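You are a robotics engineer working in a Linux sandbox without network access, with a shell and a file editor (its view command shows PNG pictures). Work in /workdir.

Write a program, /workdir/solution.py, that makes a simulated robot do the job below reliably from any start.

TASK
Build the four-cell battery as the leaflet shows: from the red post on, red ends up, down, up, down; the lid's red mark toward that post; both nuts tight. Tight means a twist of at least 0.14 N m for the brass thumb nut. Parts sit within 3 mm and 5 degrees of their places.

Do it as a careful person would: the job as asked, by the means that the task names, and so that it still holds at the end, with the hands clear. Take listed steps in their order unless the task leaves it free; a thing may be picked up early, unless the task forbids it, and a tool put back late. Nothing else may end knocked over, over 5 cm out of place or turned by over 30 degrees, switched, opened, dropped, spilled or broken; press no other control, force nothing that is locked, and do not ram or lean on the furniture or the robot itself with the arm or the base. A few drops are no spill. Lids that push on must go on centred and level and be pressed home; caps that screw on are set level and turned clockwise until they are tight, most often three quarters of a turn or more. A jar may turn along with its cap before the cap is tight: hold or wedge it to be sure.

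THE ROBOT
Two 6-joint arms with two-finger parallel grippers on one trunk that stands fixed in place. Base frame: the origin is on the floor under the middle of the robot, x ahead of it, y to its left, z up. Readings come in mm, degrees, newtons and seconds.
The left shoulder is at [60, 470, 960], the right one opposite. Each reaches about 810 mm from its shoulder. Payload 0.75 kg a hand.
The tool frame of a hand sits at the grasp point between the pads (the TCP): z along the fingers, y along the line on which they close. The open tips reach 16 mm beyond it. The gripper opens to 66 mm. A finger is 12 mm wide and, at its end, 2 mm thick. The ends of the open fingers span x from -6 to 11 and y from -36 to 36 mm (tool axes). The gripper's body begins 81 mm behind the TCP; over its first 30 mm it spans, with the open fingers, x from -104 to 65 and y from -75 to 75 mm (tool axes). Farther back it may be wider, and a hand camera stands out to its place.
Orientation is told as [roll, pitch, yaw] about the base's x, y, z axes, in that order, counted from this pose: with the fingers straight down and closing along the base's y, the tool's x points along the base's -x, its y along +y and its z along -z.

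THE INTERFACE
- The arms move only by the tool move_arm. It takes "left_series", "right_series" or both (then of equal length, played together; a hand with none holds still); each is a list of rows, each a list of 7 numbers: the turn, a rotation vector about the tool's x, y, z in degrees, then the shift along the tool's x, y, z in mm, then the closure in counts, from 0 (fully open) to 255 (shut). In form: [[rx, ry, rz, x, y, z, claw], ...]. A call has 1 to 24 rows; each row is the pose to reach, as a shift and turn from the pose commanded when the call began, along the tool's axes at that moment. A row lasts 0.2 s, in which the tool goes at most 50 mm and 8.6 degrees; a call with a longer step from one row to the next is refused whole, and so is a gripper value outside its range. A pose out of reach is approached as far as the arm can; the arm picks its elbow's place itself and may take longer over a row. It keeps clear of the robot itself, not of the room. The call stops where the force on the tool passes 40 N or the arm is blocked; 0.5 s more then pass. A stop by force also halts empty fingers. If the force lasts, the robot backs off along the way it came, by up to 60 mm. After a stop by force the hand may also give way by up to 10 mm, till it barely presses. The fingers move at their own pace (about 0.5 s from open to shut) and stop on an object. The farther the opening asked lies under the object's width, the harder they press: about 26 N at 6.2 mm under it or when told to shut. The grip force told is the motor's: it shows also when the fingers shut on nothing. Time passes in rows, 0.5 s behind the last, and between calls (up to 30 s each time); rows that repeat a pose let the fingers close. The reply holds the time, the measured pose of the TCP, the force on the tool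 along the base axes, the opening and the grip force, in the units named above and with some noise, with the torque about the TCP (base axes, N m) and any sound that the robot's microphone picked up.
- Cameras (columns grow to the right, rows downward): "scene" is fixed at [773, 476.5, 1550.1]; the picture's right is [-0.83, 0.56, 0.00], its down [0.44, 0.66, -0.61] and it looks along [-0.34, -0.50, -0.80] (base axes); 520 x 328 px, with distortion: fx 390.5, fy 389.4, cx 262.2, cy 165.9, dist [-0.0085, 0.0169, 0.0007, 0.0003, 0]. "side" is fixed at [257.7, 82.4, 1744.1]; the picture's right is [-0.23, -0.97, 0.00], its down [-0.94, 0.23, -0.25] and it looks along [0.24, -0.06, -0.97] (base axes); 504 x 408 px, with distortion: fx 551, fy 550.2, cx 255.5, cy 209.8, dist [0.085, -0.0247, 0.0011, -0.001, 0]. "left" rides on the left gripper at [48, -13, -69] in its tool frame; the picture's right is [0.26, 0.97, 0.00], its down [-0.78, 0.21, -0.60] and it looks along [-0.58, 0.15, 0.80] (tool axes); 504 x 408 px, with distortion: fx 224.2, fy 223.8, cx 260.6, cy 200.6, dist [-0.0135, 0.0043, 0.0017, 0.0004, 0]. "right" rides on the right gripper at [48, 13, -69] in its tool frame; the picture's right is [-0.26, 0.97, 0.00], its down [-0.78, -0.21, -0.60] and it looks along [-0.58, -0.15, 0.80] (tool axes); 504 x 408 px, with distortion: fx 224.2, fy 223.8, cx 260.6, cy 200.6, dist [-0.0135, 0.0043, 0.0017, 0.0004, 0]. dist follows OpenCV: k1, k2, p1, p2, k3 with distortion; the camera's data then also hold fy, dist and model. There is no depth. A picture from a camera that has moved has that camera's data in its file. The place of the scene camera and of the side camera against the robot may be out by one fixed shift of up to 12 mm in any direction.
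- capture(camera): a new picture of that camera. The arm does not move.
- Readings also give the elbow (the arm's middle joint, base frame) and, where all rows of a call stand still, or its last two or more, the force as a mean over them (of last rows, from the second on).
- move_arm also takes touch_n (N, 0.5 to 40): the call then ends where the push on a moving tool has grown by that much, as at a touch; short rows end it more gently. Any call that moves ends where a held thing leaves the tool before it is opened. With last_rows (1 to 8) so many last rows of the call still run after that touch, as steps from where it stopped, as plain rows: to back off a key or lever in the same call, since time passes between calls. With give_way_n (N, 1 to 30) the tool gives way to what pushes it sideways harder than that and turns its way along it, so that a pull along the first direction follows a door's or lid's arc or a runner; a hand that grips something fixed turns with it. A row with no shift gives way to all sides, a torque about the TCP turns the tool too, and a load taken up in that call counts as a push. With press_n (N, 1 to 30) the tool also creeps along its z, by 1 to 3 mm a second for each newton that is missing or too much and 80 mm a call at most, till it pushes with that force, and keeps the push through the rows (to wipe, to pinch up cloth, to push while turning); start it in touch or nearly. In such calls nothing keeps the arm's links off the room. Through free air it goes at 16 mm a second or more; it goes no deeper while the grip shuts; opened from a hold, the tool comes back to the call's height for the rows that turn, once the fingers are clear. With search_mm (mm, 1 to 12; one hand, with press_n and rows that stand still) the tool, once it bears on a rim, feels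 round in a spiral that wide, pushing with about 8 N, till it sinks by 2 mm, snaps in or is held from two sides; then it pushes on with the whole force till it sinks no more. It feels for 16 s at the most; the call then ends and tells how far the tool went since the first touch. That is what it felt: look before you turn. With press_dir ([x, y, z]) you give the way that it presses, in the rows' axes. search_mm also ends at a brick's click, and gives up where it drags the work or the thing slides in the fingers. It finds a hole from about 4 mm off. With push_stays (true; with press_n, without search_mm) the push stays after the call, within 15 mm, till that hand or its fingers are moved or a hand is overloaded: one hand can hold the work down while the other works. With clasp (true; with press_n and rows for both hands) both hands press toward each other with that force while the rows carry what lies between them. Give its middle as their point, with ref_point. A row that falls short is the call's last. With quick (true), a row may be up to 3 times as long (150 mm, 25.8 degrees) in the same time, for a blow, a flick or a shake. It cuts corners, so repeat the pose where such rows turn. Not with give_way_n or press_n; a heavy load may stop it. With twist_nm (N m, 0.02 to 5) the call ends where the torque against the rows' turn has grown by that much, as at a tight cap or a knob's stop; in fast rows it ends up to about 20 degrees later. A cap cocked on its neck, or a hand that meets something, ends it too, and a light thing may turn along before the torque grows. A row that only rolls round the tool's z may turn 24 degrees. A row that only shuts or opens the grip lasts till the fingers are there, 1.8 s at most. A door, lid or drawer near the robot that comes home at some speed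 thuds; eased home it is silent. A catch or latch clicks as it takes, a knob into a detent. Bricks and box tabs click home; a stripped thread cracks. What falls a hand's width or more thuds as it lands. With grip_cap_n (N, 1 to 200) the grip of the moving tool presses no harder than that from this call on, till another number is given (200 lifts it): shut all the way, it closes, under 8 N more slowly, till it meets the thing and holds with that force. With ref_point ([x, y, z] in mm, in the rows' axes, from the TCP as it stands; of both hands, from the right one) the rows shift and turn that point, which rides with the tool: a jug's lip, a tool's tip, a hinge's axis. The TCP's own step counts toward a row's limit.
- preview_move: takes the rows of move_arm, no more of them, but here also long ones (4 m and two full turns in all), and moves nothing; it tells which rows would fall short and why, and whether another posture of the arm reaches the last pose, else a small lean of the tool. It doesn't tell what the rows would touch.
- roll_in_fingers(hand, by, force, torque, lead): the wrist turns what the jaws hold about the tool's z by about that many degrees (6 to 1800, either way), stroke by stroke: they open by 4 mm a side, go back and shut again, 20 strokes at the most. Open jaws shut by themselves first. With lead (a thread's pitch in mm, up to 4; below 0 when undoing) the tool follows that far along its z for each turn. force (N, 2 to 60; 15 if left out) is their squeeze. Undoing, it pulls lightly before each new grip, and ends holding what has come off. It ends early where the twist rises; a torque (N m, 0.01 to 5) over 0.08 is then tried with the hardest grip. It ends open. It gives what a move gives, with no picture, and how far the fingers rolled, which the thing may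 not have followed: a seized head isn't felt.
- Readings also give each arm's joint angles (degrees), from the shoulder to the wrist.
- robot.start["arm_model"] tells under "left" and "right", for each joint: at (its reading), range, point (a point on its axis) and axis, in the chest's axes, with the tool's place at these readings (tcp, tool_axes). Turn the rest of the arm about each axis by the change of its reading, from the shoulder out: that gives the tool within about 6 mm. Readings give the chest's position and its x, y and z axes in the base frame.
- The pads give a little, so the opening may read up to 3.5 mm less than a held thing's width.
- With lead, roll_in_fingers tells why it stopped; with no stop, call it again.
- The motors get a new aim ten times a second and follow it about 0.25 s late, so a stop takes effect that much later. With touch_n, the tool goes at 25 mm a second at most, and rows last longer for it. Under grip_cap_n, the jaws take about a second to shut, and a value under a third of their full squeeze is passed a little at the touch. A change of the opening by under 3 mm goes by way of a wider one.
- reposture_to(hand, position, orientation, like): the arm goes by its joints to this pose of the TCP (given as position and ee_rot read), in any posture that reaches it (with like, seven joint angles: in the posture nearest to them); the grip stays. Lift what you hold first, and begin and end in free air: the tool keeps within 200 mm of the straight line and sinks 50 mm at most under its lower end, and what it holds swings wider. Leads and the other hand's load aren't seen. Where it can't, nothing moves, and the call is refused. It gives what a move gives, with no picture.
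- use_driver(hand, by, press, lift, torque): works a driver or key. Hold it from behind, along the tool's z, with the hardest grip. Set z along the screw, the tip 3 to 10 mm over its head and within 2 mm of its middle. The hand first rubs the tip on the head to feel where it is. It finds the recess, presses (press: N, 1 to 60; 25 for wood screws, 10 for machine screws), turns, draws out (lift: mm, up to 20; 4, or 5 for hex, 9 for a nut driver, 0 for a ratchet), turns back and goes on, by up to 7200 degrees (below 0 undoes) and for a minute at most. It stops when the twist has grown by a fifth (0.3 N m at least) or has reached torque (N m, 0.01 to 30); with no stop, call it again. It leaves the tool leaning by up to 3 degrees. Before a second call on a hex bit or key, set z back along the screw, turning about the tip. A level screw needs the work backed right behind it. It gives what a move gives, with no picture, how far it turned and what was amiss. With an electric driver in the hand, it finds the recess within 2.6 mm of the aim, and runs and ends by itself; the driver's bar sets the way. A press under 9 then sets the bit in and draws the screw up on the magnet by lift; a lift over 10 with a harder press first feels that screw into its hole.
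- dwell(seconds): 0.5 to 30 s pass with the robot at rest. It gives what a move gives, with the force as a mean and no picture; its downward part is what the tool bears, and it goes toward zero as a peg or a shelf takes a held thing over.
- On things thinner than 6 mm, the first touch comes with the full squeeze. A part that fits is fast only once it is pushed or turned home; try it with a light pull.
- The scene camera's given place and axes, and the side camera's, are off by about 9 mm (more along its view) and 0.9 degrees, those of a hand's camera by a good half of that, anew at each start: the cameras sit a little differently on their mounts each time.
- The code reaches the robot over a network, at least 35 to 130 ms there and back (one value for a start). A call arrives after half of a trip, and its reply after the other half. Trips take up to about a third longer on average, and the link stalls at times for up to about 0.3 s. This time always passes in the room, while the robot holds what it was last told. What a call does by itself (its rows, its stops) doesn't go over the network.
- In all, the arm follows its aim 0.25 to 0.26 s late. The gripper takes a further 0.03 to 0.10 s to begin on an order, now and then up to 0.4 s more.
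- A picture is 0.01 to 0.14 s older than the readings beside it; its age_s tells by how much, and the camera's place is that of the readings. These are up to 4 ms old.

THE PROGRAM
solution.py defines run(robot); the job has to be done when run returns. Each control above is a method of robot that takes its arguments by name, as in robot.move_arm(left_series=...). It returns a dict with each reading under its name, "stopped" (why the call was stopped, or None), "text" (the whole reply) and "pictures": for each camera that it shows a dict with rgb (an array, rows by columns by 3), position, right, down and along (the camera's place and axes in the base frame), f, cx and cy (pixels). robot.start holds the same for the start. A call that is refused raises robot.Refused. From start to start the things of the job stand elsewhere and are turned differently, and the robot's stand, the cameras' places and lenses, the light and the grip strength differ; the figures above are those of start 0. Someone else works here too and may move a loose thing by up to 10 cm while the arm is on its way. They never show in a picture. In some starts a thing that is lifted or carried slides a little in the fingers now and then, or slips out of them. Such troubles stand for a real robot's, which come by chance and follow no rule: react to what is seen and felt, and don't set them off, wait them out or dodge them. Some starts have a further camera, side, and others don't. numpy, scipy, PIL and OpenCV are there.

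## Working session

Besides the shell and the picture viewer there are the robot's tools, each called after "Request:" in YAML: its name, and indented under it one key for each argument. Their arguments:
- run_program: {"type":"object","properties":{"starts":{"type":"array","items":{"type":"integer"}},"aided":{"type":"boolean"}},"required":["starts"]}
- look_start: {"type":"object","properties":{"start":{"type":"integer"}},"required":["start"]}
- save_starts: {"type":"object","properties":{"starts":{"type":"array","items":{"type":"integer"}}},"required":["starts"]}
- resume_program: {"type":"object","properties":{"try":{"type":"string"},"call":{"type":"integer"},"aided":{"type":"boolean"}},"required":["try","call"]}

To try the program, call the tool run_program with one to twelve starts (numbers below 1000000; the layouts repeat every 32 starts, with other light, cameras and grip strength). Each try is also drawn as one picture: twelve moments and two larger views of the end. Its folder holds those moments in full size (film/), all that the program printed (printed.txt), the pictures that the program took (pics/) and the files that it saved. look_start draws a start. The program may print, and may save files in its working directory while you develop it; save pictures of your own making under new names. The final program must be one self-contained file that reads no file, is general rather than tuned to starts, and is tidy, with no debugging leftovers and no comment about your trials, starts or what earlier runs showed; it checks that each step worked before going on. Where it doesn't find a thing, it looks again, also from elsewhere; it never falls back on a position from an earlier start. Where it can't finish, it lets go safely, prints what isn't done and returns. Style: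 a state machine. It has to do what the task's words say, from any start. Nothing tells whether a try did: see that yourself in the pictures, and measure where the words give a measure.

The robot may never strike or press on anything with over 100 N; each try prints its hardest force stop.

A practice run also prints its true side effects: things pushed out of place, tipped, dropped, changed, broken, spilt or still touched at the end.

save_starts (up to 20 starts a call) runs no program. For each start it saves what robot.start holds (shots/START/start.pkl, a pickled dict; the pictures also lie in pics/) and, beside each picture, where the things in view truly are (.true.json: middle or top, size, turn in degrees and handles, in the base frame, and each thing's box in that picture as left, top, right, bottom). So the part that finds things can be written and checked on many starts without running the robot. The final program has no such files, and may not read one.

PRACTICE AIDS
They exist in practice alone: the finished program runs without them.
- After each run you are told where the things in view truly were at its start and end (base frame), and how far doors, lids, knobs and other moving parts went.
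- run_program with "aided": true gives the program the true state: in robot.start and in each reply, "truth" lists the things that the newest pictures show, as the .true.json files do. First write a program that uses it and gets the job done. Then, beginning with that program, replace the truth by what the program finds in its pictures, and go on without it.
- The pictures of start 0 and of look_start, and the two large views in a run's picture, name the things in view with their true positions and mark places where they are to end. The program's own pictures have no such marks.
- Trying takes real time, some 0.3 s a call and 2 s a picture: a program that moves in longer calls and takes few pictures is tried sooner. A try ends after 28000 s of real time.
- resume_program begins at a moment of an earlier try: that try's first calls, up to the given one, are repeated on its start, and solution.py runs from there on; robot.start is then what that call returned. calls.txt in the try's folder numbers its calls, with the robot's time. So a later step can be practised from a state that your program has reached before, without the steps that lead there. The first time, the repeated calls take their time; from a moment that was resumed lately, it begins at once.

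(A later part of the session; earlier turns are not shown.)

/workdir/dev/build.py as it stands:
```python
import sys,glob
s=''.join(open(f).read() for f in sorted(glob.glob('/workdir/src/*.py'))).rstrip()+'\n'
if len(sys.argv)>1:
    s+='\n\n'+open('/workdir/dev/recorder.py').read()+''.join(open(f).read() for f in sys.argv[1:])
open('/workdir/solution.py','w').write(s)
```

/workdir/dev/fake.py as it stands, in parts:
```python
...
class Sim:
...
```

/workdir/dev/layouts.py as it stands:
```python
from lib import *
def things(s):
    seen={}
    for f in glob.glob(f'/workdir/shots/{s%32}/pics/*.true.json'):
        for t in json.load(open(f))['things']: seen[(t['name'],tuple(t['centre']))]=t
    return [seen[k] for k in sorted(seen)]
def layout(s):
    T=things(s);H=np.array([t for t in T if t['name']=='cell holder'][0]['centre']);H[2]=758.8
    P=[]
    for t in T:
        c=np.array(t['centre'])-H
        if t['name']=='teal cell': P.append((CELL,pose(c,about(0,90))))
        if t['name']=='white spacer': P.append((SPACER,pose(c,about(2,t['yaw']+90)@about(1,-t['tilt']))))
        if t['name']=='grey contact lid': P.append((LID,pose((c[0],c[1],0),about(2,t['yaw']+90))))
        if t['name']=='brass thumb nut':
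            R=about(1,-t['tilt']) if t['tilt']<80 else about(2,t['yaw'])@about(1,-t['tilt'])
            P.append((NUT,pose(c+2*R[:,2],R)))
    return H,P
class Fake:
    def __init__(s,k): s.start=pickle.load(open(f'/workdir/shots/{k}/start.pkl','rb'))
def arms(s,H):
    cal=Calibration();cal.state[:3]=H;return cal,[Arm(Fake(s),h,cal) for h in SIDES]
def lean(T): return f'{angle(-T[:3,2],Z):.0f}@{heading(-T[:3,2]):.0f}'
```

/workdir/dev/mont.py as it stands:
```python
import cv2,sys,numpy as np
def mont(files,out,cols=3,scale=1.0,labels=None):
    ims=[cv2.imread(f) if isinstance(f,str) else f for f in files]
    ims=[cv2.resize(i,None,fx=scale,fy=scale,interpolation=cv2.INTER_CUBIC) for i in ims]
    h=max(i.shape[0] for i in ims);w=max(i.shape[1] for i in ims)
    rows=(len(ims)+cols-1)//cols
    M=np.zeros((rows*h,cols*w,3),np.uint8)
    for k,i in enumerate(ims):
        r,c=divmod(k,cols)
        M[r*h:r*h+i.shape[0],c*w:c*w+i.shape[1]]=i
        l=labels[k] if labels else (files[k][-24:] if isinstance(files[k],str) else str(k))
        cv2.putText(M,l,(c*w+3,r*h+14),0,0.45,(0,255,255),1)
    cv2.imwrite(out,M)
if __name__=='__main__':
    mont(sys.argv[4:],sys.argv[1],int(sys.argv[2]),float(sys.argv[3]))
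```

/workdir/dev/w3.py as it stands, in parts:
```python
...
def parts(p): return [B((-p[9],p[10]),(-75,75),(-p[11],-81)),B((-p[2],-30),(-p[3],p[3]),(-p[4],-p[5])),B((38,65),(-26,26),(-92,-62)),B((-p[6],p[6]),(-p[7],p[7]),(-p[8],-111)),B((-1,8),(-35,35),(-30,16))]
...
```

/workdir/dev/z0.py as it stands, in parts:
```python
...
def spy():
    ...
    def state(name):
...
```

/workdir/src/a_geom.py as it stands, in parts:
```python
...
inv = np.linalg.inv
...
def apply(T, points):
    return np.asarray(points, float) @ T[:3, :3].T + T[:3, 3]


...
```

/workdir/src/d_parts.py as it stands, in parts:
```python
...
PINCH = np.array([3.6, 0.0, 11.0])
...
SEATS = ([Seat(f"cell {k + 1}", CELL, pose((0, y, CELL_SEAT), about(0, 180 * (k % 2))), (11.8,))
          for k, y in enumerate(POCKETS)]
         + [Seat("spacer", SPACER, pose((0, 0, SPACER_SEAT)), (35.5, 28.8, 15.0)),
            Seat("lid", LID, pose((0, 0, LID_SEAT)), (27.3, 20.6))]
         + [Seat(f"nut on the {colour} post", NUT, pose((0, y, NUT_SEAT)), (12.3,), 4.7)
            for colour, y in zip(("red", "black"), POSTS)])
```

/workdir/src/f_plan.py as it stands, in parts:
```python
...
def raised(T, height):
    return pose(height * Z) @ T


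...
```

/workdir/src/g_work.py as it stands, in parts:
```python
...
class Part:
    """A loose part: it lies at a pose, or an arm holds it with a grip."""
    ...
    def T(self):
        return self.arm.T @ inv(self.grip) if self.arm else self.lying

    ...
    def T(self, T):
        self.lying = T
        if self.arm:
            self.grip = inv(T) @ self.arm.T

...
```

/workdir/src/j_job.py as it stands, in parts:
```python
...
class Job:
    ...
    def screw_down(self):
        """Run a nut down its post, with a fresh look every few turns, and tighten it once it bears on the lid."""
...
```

```bash
cd /workdir; cat src/j_job.py; cat /tmp/fake20.txt | tail -20
```

```text
# ----------------------------------------------------------------------------
# The job: each state does a step, checks it, and names the state that follows.
# ----------------------------------------------------------------------------
ZONES = [((-125, 60), (80, 300)), ((-125, 60), (-300, -80)), ((-125, -20), (-110, 110)), ((0, 150), (-350, -200)),
         ((30, 60), (-130, 130)), ((-125, -10), (-350, -170)), ((-125, -10), (150, 320))]
ASIDES = (0, 50, -50, 25, -25, 90, -90)


def patch(x, y, z=5.0):
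    return np.array([(a, b, z) for a in np.linspace(*x, 4) for b in np.linspace(*y, 5)])


class Job:
    MOST_TROUBLES, MOST_REGRASPS, MOST_CLEARINGS, MOST_SCREWINGS = 12, 6, 4, 9

    def __init__(self, robot):
        self.work = Workplace(robot)
        self.calibrated, self.tight, self.faults, self.wound = set(), set(), [], dict.fromkeys(SEATS, 0.0)
        self.part = self.course = self.screwing = None
        self.troubles = self.surveys = self.passings = self.jams = self.regrasps = self.clearings = self.screwings = 0

    def run(self):
        state = self.find_bench
        while state:
            try:
                state = state()
            except (Trouble, self.work.robot.Refused, np.linalg.LinAlgError) as trouble:
                print(f"{state.__name__}: {trouble}")
                self.troubles += 1
                following = self.recover if self.troubles <= self.MOST_TROUBLES else self.give_up
                state = {self.give_up: self.clear, self.clear: self.report}.get(state, following)

    @property
    def seat(self):
        """The first seat that is still empty."""
        return next((seat for seat in SEATS if seat not in self.work.seated), None)

    @property
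    def aside(self):
        """After each trouble, things are looked at from another side."""
        return ASIDES[self.troubles % len(ASIDES)]

    def seat_for(self, kind):
        return next(seat for seat in SEATS if seat.kind is kind and seat not in self.work.seated)

    def pack_before(self, seat):
        """The parts that are still to go in before this seat's turn comes."""
        return [early.kind.body.at(self.work.holder.T @ early.T)
                for early in SEATS[SEATS.index(self.seat):SEATS.index(seat)]]

    def shut_in(self):
        """A loose part that no hand would get at once the pack has grown beside it, if there is one."""
        work, holder = self.work, Cluster([HOLDER])
        wanted = {seat.kind for seat in SEATS if seat not in work.seated} - {self.seat.kind}
        for part in work.loose() if self.clearings < self.MOST_CLEARINGS else []:
            if part.kind in wanted and part.kind.cluster.clearance(part.T, holder, 50) < 50:
                later = work.bodies(part, *work.arms) + self.pack_before(self.seat_for(part.kind))
                site = Site(part.kind, part.T, later, TAKE_GAP, 25, 1.0)
                if not any(cost < 3.5 for arm in work.arms for cost, _, _ in ranked(arm, [site], 1)):
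                    self.clearings += 1
                    return part
        return None

    def all_found(self):
        wanted = [seat.kind for seat in SEATS]
        return all(sum(part.kind is kind for part in self.work.parts) >= wanted.count(kind) for kind in wanted)

    def miss(self, part, seat):
        return difference(part.like(self.work.holder.T @ seat.T), part.T)

    def sitting(self, part, seat):
        """Whether the part is in its seat; for a nut, whether it is on its post."""
        miss = self.miss(part, seat)
        if part.kind is NUT:
            return norm(miss[:2]) < 3.5 and -3 < miss[2] < 8.5 and norm(miss[3:]) < 15
        return norm(miss[:3]) < 2.5 and norm(miss[3:]) < 4

    def thread_left(self, seat):
        """How high a nut still is over the lid, by the turns that it has been given."""
        return max(seat.rest - NUT_PITCH * self.wound[seat] / 360, 0.0)

    def find_bench(self):
        """Find the bench roughly: in the fixed cameras, again with the hands out of their way, then from the hands."""
        work = self.work
        fixed = [camera for camera in ("scene", "side") if camera in work.robot.start["pictures"]]
        found = not self.troubles % 2 and any(work.place_bench(camera) for camera in fixed)
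        for arm in work.arms:
            work.park(arm)
        found = found or any(work.place_bench(camera) for camera in reversed(fixed))
        for arm in work.arms:
            if not found and work.watch(arm, patch((-90, 90), (-150, 150)), 340, 60, self.aside, margin=110.0):
                found = work.place_bench(arm.side)
                work.park(arm)
        if not found:
            raise Trouble("the cell holder is not to be seen")
        return self.calibrate

    def calibrate(self):
        """Each hand looks at the holder and at its own finger tips."""
        work, holder = self.work, patch((-22, 22), (-78, 78))
        for arm in [arm for arm in work.arms if arm not in self.calibrated]:
            arm.open_to(FULL_OPENING)
            work.watch(arm, holder, 240, 60, self.aside, margin=60.0)
            views = [work.look(arm, afresh=True)]
            if views[0].share < 0.35:
                raise Trouble(f"the {arm.side} hand does not see the holder")
            for opening, aside in ((30, -35), (FULL_OPENING, 35)):
                arm.open_to(opening)
                work.watch(arm, holder, 165, 48, aside + self.aside)
                views.append(work.look(arm))
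            if not work.learn_mount(arm, views):
                raise Trouble(f"the {arm.side} hand does not see its finger tips")
            work.note(work.look(arm))
            work.park(arm)
            self.calibrated.add(arm)
        return self.survey

    def survey(self):
        """Look over the bench, zone by zone, until every part is accounted for."""
        work, aside = self.work, ASIDES[self.surveys % len(ASIDES)]
        self.surveys += 1
        for count, points in enumerate(patch(*zone) for zone in ZONES):
            if count >= 2 and self.all_found():
                break
            arm = work.nearest(points.mean(0))[0] if abs(points[:, 1].mean()) > 50 else work.arms[self.surveys % 2]
            work.park(work.other(arm))
            arm.open_to(FULL_OPENING)
            if work.watch(arm, points, 195, 55, aside):
                work.note(work.look(arm))
        if not work.loose(self.seat.kind):
            raise Trouble(f"no loose {self.seat.kind.name} is to be seen")
        return self.inspect

    def inspect(self):
        """Look closely at the part that is next, or at one that must be got out of the way of the pack first."""
        work, views = self.work, []
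        part = self.shut_in() or min(work.loose(self.seat.kind), key=lambda part: norm(part.place - self.seat.T[:3, 3]))
        seat = self.seat_for(part.kind)
        points, small = apply(part.T, part.kind.body.points[::7]), part.kind is NUT
        for arm, aside in itertools.product(work.nearest(part.place), (-40, 40) if small else (0,)):
            if len(views) < 1 + small:
                work.park(work.other(arm))
                arm.open_to(FULL_OPENING)
                if work.watch(arm, points, 120 if small else 160, 45 if small else 55, aside + self.aside):
                    views.append(work.look(arm))
                    work.note(views[-1])
        self.part = part = work.successor(part)
        if not (views and work.examine(part, views, seat)):
            work.parts.remove(part)
            raise Trouble(f"the {part.kind.name} is not where it was seen")
        return self.book if self.sitting(part, seat) else self.take

    def take(self):
        """Plan the part's course and take it up; in a tight spot the finger tips may graze the ground."""
        work, part, seat = self.work, self.part, self.seat_for(self.part.kind)
        obstacles = work.bodies(part, *work.arms)
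        later = obstacles + self.pack_before(seat)
        leave = Site(part.kind, work.holder.T @ seat.T, later, LEAVE_GAP, seat.catches[0] + 12, 1.0, work.attempts)
        self.course, self.passings, self.jams = Course(work.arms, leave, later), 0, 0
        plan = self.course.start if seat is self.seat else self.course.start_to_rest
        for least in (0.3, -1.0, -2.5):
            start = plan(Site(part.kind, part.T, obstacles, TAKE_GAP, 25, least, work.attempts))
            if start:
                work.park(work.other(start[0]))
                pick(work, start[0], part, start[1])
                return self.carry
        raise Trouble(f"no hand can take the {part.kind.name} as it lies")

    def carry(self):
        """Pass the part from hand to hand until it is held so that it can go in."""
        if self.part.kind is not self.seat.kind or self.jams >= 2 or not holding(self.part.arm, self.part.kind):
            return self.regrasp
        cost, passing = self.course.onward(self.part.arm, self.part.grip, 2)
        if cost == np.inf or (passing and self.passings >= 5):
            return self.regrasp
        if passing:
            self.passings += 1
            hand_over(self.work, self.part, *passing)
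            return self.carry
        return self.set_in

    def regrasp(self):
        lay_down(self.work, self.part, self.course)
        self.regrasps += 1
        return self.inspect if self.regrasps < self.MOST_REGRASPS else self.give_up

    def set_in(self):
        work, seat, part = self.work, self.seat, self.part
        self.jams += 1
        self.wound[seat] = 0.0
        eyes = insert(work, part, seat, self.course.leave)
        let_go(part.arm, part, LEAVE_GAP)
        part.T = part.like(work.holder.T @ raised(seat.T, seat.rest))
        if not (work.measure(part, eyes) and self.sitting(part, seat)):
            raise Trouble(f"the {seat.name} is not seen in its seat")
        return self.book

    def book(self):
        """The part is seen in its seat."""
        seat, part = self.seat, self.part
        part.T = part.like(self.work.holder.T @ raised(seat.T, np.clip(self.miss(part, seat)[2], 0, seat.rest)))
        self.work.seated[seat] = part
        self.work.attempts.clear()
        self.troubles = self.regrasps = 0
        return self.proceed

    def proceed(self):
        self.screwing = next((seat for seat in reversed(self.work.seated)
                              if seat.kind is NUT and seat not in self.tight), None)
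        if self.screwing:
            return self.screw_down if self.screwings < self.MOST_SCREWINGS else self.give_up
        if self.seat:
            return self.inspect if self.all_found() else self.survey
        return self.review

    def screw_down(self):
        """Run a nut down its post, with a fresh look every few turns, and tighten it once it bears on the lid."""
        work, seat = self.work, self.screwing
        self.screwings += 1
        nut = work.seated[seat]
        stroke = Stroke(work.arms, nut.place.copy(), work.bodies(nut, *work.arms))
        work.park(work.other(stroke.arm))
        for _ in range(4):
            nut.T = pose((work.holder.T @ raised(seat.T, self.thread_left(seat)))[:3, 3], about(2, stroke.high))
            approach(work, stroke.arm, nut, stroke.grip, stroke.GAP)
            stroke.place, bearing, enough = nut.place.copy(), False, self.wound[seat] + 1200
            while not bearing and self.wound[seat] < enough:
                turned, bearing = stroke.run_down()
                self.wound[seat] += turned
            tight = bearing and stroke.tighten()
            nut.T = pose(stroke.place)
            let_go(stroke.arm, nut, stroke.GAP)
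            view = work.look(stroke.arm)
            if not work.refit_holder(view):
                raise Trouble("the pack does not stand as it did")
            seen_down = work.refit(nut, view, spread(2, 2, 2, 3, 3, 3)) and self.miss(nut, seat)[2] < 1.5
            if tight and (self.thread_left(seat) < 0.5 or seen_down):
                self.tight.add(seat)
                return self.proceed
        raise Trouble(f"the {seat.name} does not come tight")

    def review(self):
        """Look the whole pack over from both sides."""
        work, doubtful = self.work, set(SEATS)
        for arm, aside in itertools.product(work.arms, (25, -20)):
            if doubtful:
                work.park(work.other(arm))
                arm.open_to(FULL_OPENING)
                work.watch(arm, patch((-17, -17), (-70, 70), 50.0), 170, 25,
                           aside * np.sign(SHOULDERS[arm.side][1]))
                view = work.look(arm)
                work.refit_holder(view)
                for seat in list(doubtful):
                    part = copy.copy(work.seated[seat])
                    merit, part.T = appraise(part.kind, part.T, [view], work.bodies(work.seated[seat], *work.arms),
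                                             spread(2, 2, 2, 2, 2, 2))
                    if merit is not None and merit > 0.7 * LEAST_MERIT[part.kind] and self.sitting(part, seat):
                        doubtful.remove(seat)
        self.faults = [f"the {seat.name} is not seen to sit right" for seat in SEATS if seat in doubtful]
        return self.clear

    def recover(self):
        """Get the hands free, see what they hold, and go on from there."""
        work = self.work
        for part in [part for part in work.parts if part.arm and part.arm.opening < 2]:
            part.pass_to(None)
            if not overlap(part.body, FRAME):
                work.parts.remove(part)
        if self.screwing:
            del work.seated[self.screwing]
            self.screwing = None
        for arm in sorted(work.arms, key=lambda arm: len(work.load(arm))):
            work.withdraw(arm)
            if not work.load(arm):
                work.park(arm)
        if len(self.calibrated) < 2:
            return self.calibrate if self.calibrated else self.find_bench
        if self.part in work.parts and self.part.arm:
            work.refind(self.part)
            return self.carry
        return self.proceed

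    def give_up(self):
        if self.part and self.part.arm and self.part.arm.opening > 2:
            self.work.withdraw(self.part.arm)
            lay_down(self.work, self.part, self.course)
        return self.clear

    def clear(self):
        for arm in self.work.arms:
            self.work.withdraw(arm)
            self.work.park(arm)
        return self.report

    def report(self):
        faults = ([f"the {seat.name} is not in place" for seat in SEATS if seat not in self.work.seated]
                  + [f"the {seat.name} is not tight" for seat in SEATS if seat.kind is NUT and seat not in self.tight]
                  + self.faults)
        print("Not done: " + "; ".join(faults) + "." if faults else "The battery is built and both nuts are tight.")


def run(robot):
    Job(robot).run()
```

```bash
sleep 200; cat /tmp/fake20.txt | tail -40; cat /workdir/dev/z0.py; cat /workdir/dev/recorder.py
```

```text
import io as _io
TRACE=[];CPS={}
def f1(v): return '['+' '.join(f'{x:.1f}' for x in v)+']'
def f0(v): return '['+' '.join(f'{x:.0f}' for x in v)+']'
def desc(p): return f'{p.kind.name[0]}{f0(p.place)}t{angle(p.T[:3,2],Z):.0f}y{heading(p.T[:3,2] if p.kind.round else p.T[:3,0]):.0f}m{p.merit:.2f}'
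def _globs(robot):
    G={'robot':robot}
    for k in (CELL,SPACER,LID,NUT): G[k.name]=k
    for s in SEATS: G['seat '+s.name]=s
    for n in 'TABLE BOARD CHOCKS LEAFLET TRANSMITTER FRAME'.split(): G[n]=globals()[n]
    for n in 'Job Workplace Arm Calibration Part Body Solid Course Site Cluster'.split(): G[n]=globals()[n]
    return G
def freeze(job):
    G={id(v):k for k,v in _globs(job.work.robot).items()}
    class P(_pickle.Pickler):
        def persistent_id(s,o): return G.get(id(o))
    r=job.work.readings;pics=r.pop('pictures',None);tr=r.pop('truth',None);course=job.course;job.course=None
    lens={k:{a:b for a,b in p.items() if a!='rgb'} for k,p in job.work.robot.start['pictures'].items()}
    f=_io.BytesIO();P(f).dump((job,lens,CHANCE.bit_generator.state));job.course=course
    return f.getvalue()
def thaw(robot,data):
    G=_globs(robot)
    class U(_pickle.Unpickler):
        def persistent_load(s,k): return G[k]
    job,lens,CHANCE.bit_generator.state=U(_io.BytesIO(data)).load()
    robot.start['pictures']={k:dict(p,rgb=np.zeros((408,504,3),np.uint8)) for k,p in lens.items()}
    return job
def ncall(robot): return getattr(robot,'n',None) or len(robot.log)-1
def spy():
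    g=globals()
    def state(name):
        old=getattr(Job,name)
        def new(self):
            R=self.work.robot
            print(f'\n#{name} c{ncall(R)} t{self.work.readings["time"]:.0f}',self.seat.name if self.seat and name in('inspect',) else '',end=' ')
            if name in('inspect','screw_down','review','survey'):
                try: CPS[ncall(R)]=(name,freeze(self))
                except Exception as e: print('nofreeze',repr(e)[:80],end=' ')
            t=_time.process_time()
            try: return old(self)
            except Trouble:
                print(f'\n!!c{ncall(R)}',end=' ');raise
            finally:
                if _time.process_time()-t>25: print(f'(cpu {_time.process_time()-t:.0f})',end=' ')
                if name=='survey': print(*[desc(p) for p in self.work.loose()],end=' ')
                if name=='inspect' and self.part: print('->',desc(self.part),end=' ')
                if name=='book': print('holder',f1(difference(np.eye(4),self.work.holder.T)[[0,1,5]]),end='')
        new.__name__=name;setattr(Job,name,new)
    for n in 'find_bench calibrate survey inspect take carry regrasp set_in book screw_down review recover give_up clear report'.split(): state(n)
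    fo=Arm.follow;l0=lower;r0=Workplace.refit;k0=Workplace.look;s0=Job.sitting;t0=Stroke.turn;p0=pick;w0=Workplace.watch;i0=Stroke.__init__
    def follow(self,path,free=True,push=0.,**o):
        fo(self,path,free,push,**o)
        if TRACE:
            part,goal=TRACE;d=difference(goal,part.T);want=self.tool(path[-1])@inv(part.grip)
            print('','RUB' if np.any(push) else f'{want[2,3]-goal[2,3]:.0f}',f1(d[:3]),end='')
    def refit(self,part,view,cov,least=.35):
        T=part.T;fit=r0(self,part,view,cov,least);d=difference(T,part.T)
        print(f'f{fit.share:.2f}/{norm(d[:3]):.1f}mm{norm(d[3:]):.0f}d' if fit else 'fNO',end=' ');return fit
    def look(self,arm,afresh=False):
        v=k0(self,arm,afresh);print(f'{arm.side[0].upper()}{ncall(self.robot)}:{v.share:.2f}',end=' ');return v
    def lower_(part,goal,end):
        TRACE[:]=[part,goal];print('\n  LOWER',f1(difference(goal,part.T)),lean(part.arm.T),part.arm.side,f'q{part.arm.q[2]:.0f}',end='')
        try: return l0(part,goal,end)
        finally: TRACE[:]=[];print('\n  ',end='')
    def sitting(self,part,seat):
        r=s0(self,part,seat)
        if r or overlap(part.body,FRAME): print('sit' if r else 'NOSIT',f1(self.miss(part,seat)),end=' ')
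        return r
    def turn_(self,deg,step,**o):
        r=t0(self,deg,step,**o);print(f'{r[0]:.0f}'+('S' if r[1] else ''),end=' ');return r
    def pick_(work,arm,part,tool):
        print('pick',arm.side,lean(tool),f'q{arm.joints(tool)[2]:.0f}',end=' ');p0(work,arm,part,tool)
    def watch(self,*a,**k):
        r=w0(self,*a,**k)
        if not r: print('NOWATCH',end=' ')
        return r
    def sinit(self,*a):
        i0(self,*a);print(f'stroke {self.arm.side} {self.high-self.low} {angle(-self.grip[:3,2],Z):.0f}',end=' ')
    Arm.follow=follow;Workplace.refit=refit;Workplace.look=look;g['lower']=lower_;Job.sitting=sitting;Stroke.turn=turn_;g['pick']=pick_;Workplace.watch=watch;Stroke.__init__=sinit
def main(robot):
    spy()
    try:
        if 'CP' in globals():
            job=thaw(robot,CP[1]);first=getattr(job,CP[0]);fb=Job.find_bench
            def once(self): Job.find_bench=fb;return first
            Job.find_bench=once;job.run()
        else: job=Job(robot);job.run()
    finally:
        if not hasattr(robot,'n'): _pickle.dump(CPS,open('cps.pkl','wb'))
import pickle as _pickle, time as _time
np.set_printoptions(precision=2,suppress=True,linewidth=170)
class Recorder:
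    def __init__(s,robot):
        s.robot=robot;s.start=robot.start;s.Refused=robot.Refused;s.log=[('start',{},s.strip(robot.start))]
    def strip(s,r):
        r=dict(r);r.pop('text',None)
        if r.get('pictures'): r['pictures']={k:{a:b for a,b in p.items() if a!='rgb'} for k,p in r['pictures'].items()}
        return r
    def __getattr__(s,name):
        if name=='n': raise AttributeError(name)
        def call(**kw):
            r=getattr(s.robot,name)(**kw);s.log.append((name,kw,s.strip(r)));return r
        return call
    def save(s): _pickle.dump(s.log,open('log.pkl','wb'))
def truth_parts(start):
    T=start['truth'];H=np.array([t for t in T if t['name']=='cell holder'][0]['centre']);H[2]=758.8
    P=[]
    for t in T:
        c=np.array(t['centre'])-H
        if t['name']=='teal cell': P.append(Part(CELL,pose(c,about(0,90))))
        if t['name']=='white spacer': P.append(Part(SPACER,pose(c,about(2,t['yaw']+90)@about(1,-t['tilt']))))
        if t['name']=='grey contact lid': P.append(Part(LID,pose((c[0],c[1],0),about(2,t['yaw']+90))))
        if t['name']=='brass thumb nut': P.append(Part(NUT,pose(c+2*Z)))
    return H,P
def lean(T): return f'{angle(-T[:3,2],Z):.0f}@{heading(-T[:3,2]):.0f}'
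def run(robot):
    import traceback
    import sys
    R=Recorder(robot);t=_time.process_time();out=sys.stdout;sys.stdout=open('out.txt','w',buffering=1)
    try: main(R)
    except Exception: print(traceback.format_exc()[-900:]);print(traceback.format_exc()[-200:],file=out)
    finally:
        sys.stdout=out;R.save();T=open('out.txt').read();print('calls',len(R.log)-1,'cpu',round(_time.process_time()-t),'troubles',T.count('!!'),T[-110:].split('#')[-1])
```

```bash
sleep 150; cat /tmp/fake20.txt | tail -40; pgrep -af fake.py; cat /workdir/dev/fake.py | head -80
```

```text
#book c497 t891  holder [0.0 -0.1 -0.0]
#screw_down c497 t891  stroke right 125 40 R500:1.00 f1.00/0.2mm0d R502:0.92 f1.00/0.0mm0d 0S 35 0S 
!!c516 screw_down: what the right hand held has slipped

#recover c516 t922  
#inspect c520 t931 nut on the red post R523:0.96 R525:0.80 sit [-0.1 0.1 -0.1 -0.1 0.2 0.0] -> n[-0 61 92]t0y17m1.94 
#book c525 t939  holder [0.0 -0.1 -0.0]
#screw_down c525 t939  stroke right 125 40 R528:1.00 f1.00/0.2mm0d R530:0.90 f1.00/0.1mm0d 0S 35 0S 
!!c544 screw_down: what the right hand held has slipped

#recover c544 t971  
#inspect c548 t980 nut on the red post R551:0.95 R553:0.82 sit [-0.1 0.1 -0.0 -0.1 0.0 -0.0] -> n[-0 61 92]t0y66m1.94 
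#book c553 t988  holder [0.0 -0.1 -0.0]
#screw_down c553 t988  stroke right 125 40 R556:1.00 f1.00/0.2mm0d R558:0.89 f1.00/0.1mm0d 0S 35 0S 
!!c572 screw_down: what the right hand held has slipped

#recover c572 t1019  
#inspect c576 t1028 nut on the red post R579:0.97 R581:0.81 sit [-0.1 0.1 -0.0 0.0 0.2 0.0] -> n[-0 61 92]t0y-5m1.94 
#book c581 t1036  holder [0.0 -0.1 -0.0]
#screw_down c581 t1036  stroke right 125 40 R584:1.00 f1.00/0.2mm0d R586:0.89 f1.00/0.0mm0d 0S 35 0S 
!!c600 screw_down: what the right hand held has slipped

#recover c600 t1067  
#inspect c604 t1077 nut on the red post R607:0.97 R609:0.80 sit [-0.1 0.1 -0.0 -0.0 0.2 0.0] -> n[-0 61 92]t0y2m1.94 
#book c609 t1084  holder [0.0 -0.1 -0.0]
#screw_down c609 t1084  stroke right 125 40 R612:1.00 f1.00/0.2mm0d R614:0.90 f1.00/0.1mm0d 0S 35 0S 
!!c628 screw_down: what the right hand held has slipped

#recover c628 t1116  
#inspect c632 t1125 nut on the red post R635:0.97 R637:0.80 sit [-0.1 0.1 0.0 -0.0 0.0 0.0] -> n[-0 61 92]t0y24m1.94 
#book c637 t1133  holder [0.0 -0.1 -0.0]
#screw_down c637 t1133  stroke right 125 40 R640:1.00 f1.00/0.2mm0d R642:0.93 f1.00/0.1mm0d 0S 35 0S 
!!c656 screw_down: what the right hand held has slipped

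#recover c656 t1164  
#inspect c660 t1173 nut on the red post R663:0.95 R665:0.82 sit [-0.1 0.0 0.0 0.0 0.1 0.0] -> n[-0 61 92]t0y-2m1.94 
#book c665 t1181  holder [0.0 -0.1 -0.0]
#give_up c665 t1181  
#clear c665 t1181  
#report c666 t1186  Not done: the nut on the black post is not in place; the nut on the red post is not tight; the nut on the black post is not tight.
"""kinematic fake robot with rendered pictures: a smoke test of the state machine"""
from layouts import *
class Sim:
    class Refused(Exception): pass
    def __init__(s,k):
        s.start=pickle.load(open(f'/workdir/shots/{k}/start.pkl','rb'));s.H,P=layout(k);s.n=0;s.log=[0]
        s.B=pose(s.H);s.parts=[[kd,s.B@T,None,None] for kd,T in P];s.r={k:v for k,v in s.start.items() if k!='pictures'}
        s.T={h:pose(s.r[h+'_position'],rpy(s.r[h+'_ee_rot'])) for h in SIDES};s.cmd=dict(s.T);s.t=0;s.spun={}
    def bodies(s):
        return [b.at(s.B) for b in SCENERY+[HOLDER]]+[p[0].body.at(p[1]) for p in s.parts]+[hand_body(h,round(s.r[h+'_opening']*2)/2).at(s.T[h]) for h in SIDES]
    def capture(s,camera):
        s.n+=1;p=dict(s.start['pictures'][camera])
        if camera in SIDES:
            C=s.T[camera]@MOUNTS[camera];p.update(position=C[:3,3],right=C[:3,0],down=C[:3,1],along=C[:3,2])
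        v=View(p);im=render(v,s.bodies())[...,::-1].astype(np.float32)
        p['rgb']=np.clip(cv2.GaussianBlur(im,(0,0),.7)+np.random.normal(0,2,im.shape),0,255).astype(np.uint8)
        return dict(pictures={camera:p})
    def move_arm(s,left_series=None,right_series=None,twist_nm=None,**o):
        s.n+=1;h='left' if left_series else 'right';rows=left_series or right_series;r=rows[-1];s.t+=.2*len(rows)+.5;stop=None
        c0=s.cmd[h];old=s.T[h];q=inverse(h,old)
        for r in rows:
            s.cmd[h]=c0@pose(r[3:6],rot(r[:3]));a=inverse(h,s.cmd[h])
            st=norm((forward(h,a)@(0,0,-WRIST,1))[:2]-SHOULDERS[h][:2])/590;lag=JOINT_LAG.copy();lag[0,1]+=SHOULDER_LAG_AT_STRETCH*st**1.5
            q=np.clip(q,a-lag[1],a-lag[0])
        T=forward(h,q)
        for p in s.parts:
            if p[2]==h and p[0] is NUT and abs(abs(p[1][1,3]-s.H[1])-61)<3 and abs(p[1][0,3]-s.H[0])<3 and p[1][2,3]-s.H[2]<98 and twist_nm:
                k=id(p);s.spun[k]=s.spun.get(k,0)+abs(rotvec(T[:3,:3]@old[:3,:3].T)[2]);s.spun['on']=k
                p[1]=pose((*p[1][:2,3],s.H[2]+NUT_SEAT+max(0,4.7-s.spun[k]/450)));p[3]=None
                if s.spun[k]>2100: stop='torque';T=old;s.cmd[h]=forward(h,inverse(h,old)+lag.mean(0))
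        s.T[h]=T;op=66*(1-r[6]/255)
        for p in s.parts:
            if p[2]==h and p[3] is not None: p[1]=T@p[3]
            loc=apply(inv(p[1])@T,PINCH)
            if op<p[0].width and (p[0].body.planes@(*loc,1)).max(1).min()<3:
                if s.r[h+'_opening']>p[0].width: p[2],p[3]=h,(None if id(p) in s.spun else inv(T)@p[1])
                op=p[0].width-1.2
            elif p[2]==h:
                p[2]=None
                for st in SEATS:
                    G=s.B@raised(st.T,st.rest)
                    if st.kind is p[0] and norm(G[:3,3]-p[1][:3,3])<4.5 and id(p) not in s.spun: p[1]=Part(p[0],p[1]).like(G)
        s.r.update({h+'_position':T[:3,3].tolist(),h+'_ee_rot':Rotation.from_matrix(T[:3,:3]@DOWN.T).as_euler('xyz',degrees=True).tolist(),h+'_opening':op,'stopped':stop,'time':s.t})
        return dict(s.r)
if __name__=='__main__':
    import lib
    for f in ('recorder','z0'): exec(open(f'/workdir/dev/{f}.py').read(),lib.__dict__)
    lib.main(Sim(int(sys.argv[1])))
```

```bash
head -n 75 /tmp/fake20.txt | cut -c1-420 | tail -45
```

```text
#carry c184 t301  L187:0.96 f0.99/0.0mm0d R191:0.98 f0.97/0.1mm0d R193:0.99 f1.00/0.1mm0d R201:0.99 f0.99/0.2mm0d 
#carry c201 t330  
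#set_in c201 t330  R207:0.99 f0.97/0.0mm0d L208:0.98 f1.00/0.1mm0d R211:0.95 f0.99/0.1mm0d L212:0.98 f0.99/0.1mm0d 
  LOWER [0.0 0.0 16.3 0.0 -0.0 0.0] 20@-90 right q76 10 [0.0 0.0 10.3] 4 [0.0 0.0 4.3] 1 [0.0 0.0 0.8]
  R221:0.98 f0.89/0.1mm0d L222:0.98 f1.00/0.1mm0d sit [0.0 -0.0 -0.1 0.1 0.0 0.0] 
#book c222 t364  holder [0.0 -0.0 0.0]
#inspect c222 t364 spacer R227:1.00 -> s[-27 -253 4]t0y5m1.94 
#take c227 t376  pick right 5@-85 q105 R230:0.96 f1.00/0.2mm0d R232:0.95 f1.00/0.0mm0d R236:0.95 f0.99/0.0mm0d 
#carry c236 t387  
#set_in c236 t387  R239:0.99 f0.99/0.0mm0d L240:0.89 f0.98/0.1mm0d R242:0.97 f0.98/0.1mm0d L243:0.89 f1.00/0.1mm0d 
  LOWER [-0.0 -0.0 40.0 -0.0 0.0 -0.0] 5@-91 right q50 34 [0.0 -0.0 34.0] 28 [0.0 -0.0 28.0] 22 [-0.0 -0.0 22.0] 16 [-0.0 -0.0 16.0] 10 [-0.0 -0.0 10.0] 4 [-0.0 -0.0 4.0] 1 [-0.0 -0.0 0.8]
  R256:0.98 f1.00/0.2mm0d L257:0.90 f0.99/0.2mm0d sit [0.0 -0.0 0.0 0.0 -0.1 0.0] 
#book c257 t415  holder [0.0 0.1 -0.0]
#inspect c257 t415 lid R261:0.92 -> l[25 -185 0]t0y0m1.91 
#take c261 t426  pick right 15@-90 q89 R264:0.97 f0.92/0.1mm0d R266:0.98 f0.92/0.0mm0d R270:0.97 f0.94/0.0mm0d 
#carry c270 t438  
#set_in c270 t438  R274:0.97 f0.94/0.0mm0d L275:1.00 f0.94/0.3mm0d R277:0.00 f0.93/0.3mm0d L278:1.00 f0.91/0.1mm0d 
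  LOWER [-0.0 -0.0 31.7 -0.0 0.0 -0.0] 15@-90 right q61 26 [-0.0 -0.0 25.7] 20 [-0.0 -0.0 19.7] 14 [-0.0 -0.0 13.7] 8 [-0.0 -0.0 7.7] 2 [-0.0 -0.0 1.7]
  R289:0.97 f0.92/0.2mm0d L290:0.99 f0.89/0.2mm0d sit [-0.1 0.1 0.0 0.1 0.0 0.0] 
#book c290 t467  holder [0.0 0.1 -0.0]
#inspect c290 t467 nut on the red post R295:0.94 R297:0.95 -> n[-92 -2 1]t21y-179m1.94 
#take c297 t483  pick right 1@-167 q81 R301:1.00 f1.00/0.5mm0d R303:1.00 f1.00/0.0mm0d R307:1.00 f0.98/0.1mm0d 
#carry c307 t498  
#set_in c307 t498  R311:0.98 f1.00/0.1mm0d L312:0.97 f0.98/0.1mm0d R314:0.99 f0.99/0.2mm0d L315:0.97 f1.00/0.2mm0d 
  LOWER [0.1 -0.1 16.8 -0.0 0.0 -0.0] 20@-112 right q56 11 [0.1 -0.1 10.8] 5 [0.1 -0.1 5.5]
  R323:0.99 f0.98/0.2mm0d L324:0.97 f1.00/0.2mm0d sit [-0.0 0.0 4.7 0.0 0.2 0.0] 
#book c324 t523  holder [-0.0 -0.0 -0.0]
#screw_down c324 t523  stroke right 125 40 R328:1.00 f1.00/0.2mm0d R330:0.91 f1.00/0.1mm0d 125 125 125 125 125 125 125 125 125 125 R383:0.99 f1.00/0.1mm0d R386:0.99 f1.00/0.3mm0d R388:0.92 f1.00/0.1mm0d 125 125 125 125 125 125 0S 35 0S 
!!c432 screw_down: what the right hand held has slipped

#recover c432 t777  
#inspect c436 t786 nut on the red post R439:0.98 R441:0.79 sit [-0.1 0.2 -0.1 -0.1 -0.0 -0.0] -> n[-0 61 92]t0y91m1.94 
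#book c441 t794  holder [0.0 -0.1 -0.0]
#screw_down c441 t794  stroke right 125 40 R444:1.00 f1.00/0.2mm0d R446:0.90 f1.00/0.1mm0d 0S 35 0S 
!!c460 screw_down: what the right hand held has slipped

#recover c460 t825  
#inspect c464 t835 nut on the red post R467:0.99 R469:0.79 sit [-0.1 0.0 -0.0 -0.1 0.1 0.0] -> n[-0 61 92]t0y28m1.94 
#book c469 t842  holder [0.0 -0.1 -0.0]
#screw_down c469 t842  stroke right 125 40 R472:1.00 f1.00/0.2mm0d R474:0.87 f1.00/0.2mm0d 0S 35 0S 
!!c488 screw_down: what the right hand held has slipped

#recover c488 t874  
#inspect c492 t883 nut on the red post R495:0.98 R497:0.82 sit [-0.1 0.0 0.0 -0.2 -0.2 -0.0] -> n[-0 61 92]t0y127m1.94 
#book c497 t891  holder [0.0 -0.1 -0.0]
```

```bash
cd /workdir/dev; export OMP_NUM_THREADS=1; cat > f2.py <<'E'
from fake import *
import lib
for f in ('recorder','z0'): exec(open(f'/workdir/dev/{f}.py').read(),lib.__dict__)
R=Sim(int(sys.argv[1]));lib.spy()
job=lib.Job(R);w=job.work;w.calibration.state[:4]=[*R.H,0];w.calibration.covariance*=1e-4;job.calibrated=set(w.arms)
left=list(R.parts)
for st in SEATS[:7]:
    p=[p for p in left if p[0] is st.kind][0];left=[o for o in left if o is not p]
    p[1]=R.B@raised(st.T,0)
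    part=Part(st.kind,st.T.copy());w.parts.append(part);w.seated[st]=part
R.spun[id(p)]=2050;job.wound[st]=2050;job.screwing=st
m0=R.move_arm
def mv(**k):
    r=m0(**k);h='left' if 'left_series' in k else 'right';arm=[a for a in w.arms if a.side==h][0]
    print('\n  ',R.n,len(k[h+'_series']),{a:b for a,b in k.items() if 'series' not in a},apply(inv(p[1])@R.T[h],PINCH).round(1),r[h+'_opening'],r['stopped'],end='');return r
R.move_arm=mv
print(job.screw_down())
E
timeout 300 python3 f2.py 20 2>&1 | tail -60
```

```text
#screw_down c0 t0  stroke right 125 40 
   1 10 {} [-158.1  330.8  148.1] 66.0 None
   2 2 {} [-128.3 -180.1  150.1] 37.01176470588236 None
   3 24 {} [  9.8 -26.9  36.2] 37.01176470588236 NoneR4:1.00 f1.00/0.1mm0d 
   5 8 {} [  4.8 -13.1  18.6] 37.01176470588236 NoneR6:0.89 f0.99/0.2mm0d 
   7 8 {} [-0.1  0.3  1.6] 37.01176470588236 None
   8 2 {'grip_cap_n': 27.0} [-0.1  0.3  1.6] 20.8 None
   9 19 {'twist_nm': 0.12} [-0.1  0.3  1.6] 20.8 torque0S 
   10 2 {} [-0.1  0.3  1.6] 37.01176470588236 None
   11 2 {'grip_cap_n': 27.0} [-0.1  0.3  1.6] 20.8 None
   12 12 {} [-0.7 -2.  -4.9] 20.8 None35 
   13 2 {} [-0.7 -2.  -4.9] 37.01176470588236 None
   14 16 {} [-0.6  0.  -1.6] 37.01176470588236 None
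   15 4 {} [-0.2  0.3  1.1] 37.01176470588236 None
   16 2 {'grip_cap_n': 27.0} [-0.2  0.3  1.1] 20.8 None
   17 13 {'twist_nm': 0.17} [-0.2  0.3  1.1] 20.8 torque0S 
   18 2 {} [-0.2  0.3  1.1] 37.01176470588236 None
   19 2 {'grip_cap_n': 27.0} [-0.2  0.3  1.1] 20.8 None
   20 12 {} [-0.8 -2.1 -6.7] 30.8 None
!!c20 Traceback (most recent call last):
  File "/workdir/dev/f2.py", line 17, in <module>
    print(job.screw_down())
          ~~~~~~~~~~~~~~^^
  File "<string>", line 40, in new
  File "/workdir/src/j_job.py", line 230, in screw_down
    tight = bearing and stroke.tighten()
                        ~~~~~~~~~~~~~~^^
  File "/workdir/src/i_hands.py", line 221, in tighten
    self.turn(35, 3.5)
    ~~~~~~~~~^^^^^^^^^
  File "<string>", line 70, in turn_
  File "/workdir/src/i_hands.py", line 199, in turn
    arm.follow(arm.joints(raised(self.path(max(self.low, start - degrees), step), level)), free=False,
    ~~~~~~~~~~^^^^^^^^^^^^^^^^^^^^^^^^^^^^^^^^^^^^^^^^^^^^^^^^^^^^^^^^^^^^^^^^^^^^^^^^^^^^^^^^^^^^^^^^
               push=arm.give(self.place, -1.2 * Z), **options)
               ^^^^^^^^^^^^^^^^^^^^^^^^^^^^^^^^^^^^^^^^^^^^^^^
  File "<string>", line 52, in follow
  File "/workdir/src/e_arm.py", line 247, in follow
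    raise Trouble(f"what the {self.side} hand held has slipped")
lib.Trouble: what the right hand held has slipped
```

```bash
cd /workdir; python3 dev/build.py dev/z0.py; rm -rf /tmp/src037; cp -r src /tmp/src037; python3 -c "import ast;ast.parse(open('solution.py').read())"
```

```text
(no output)
```

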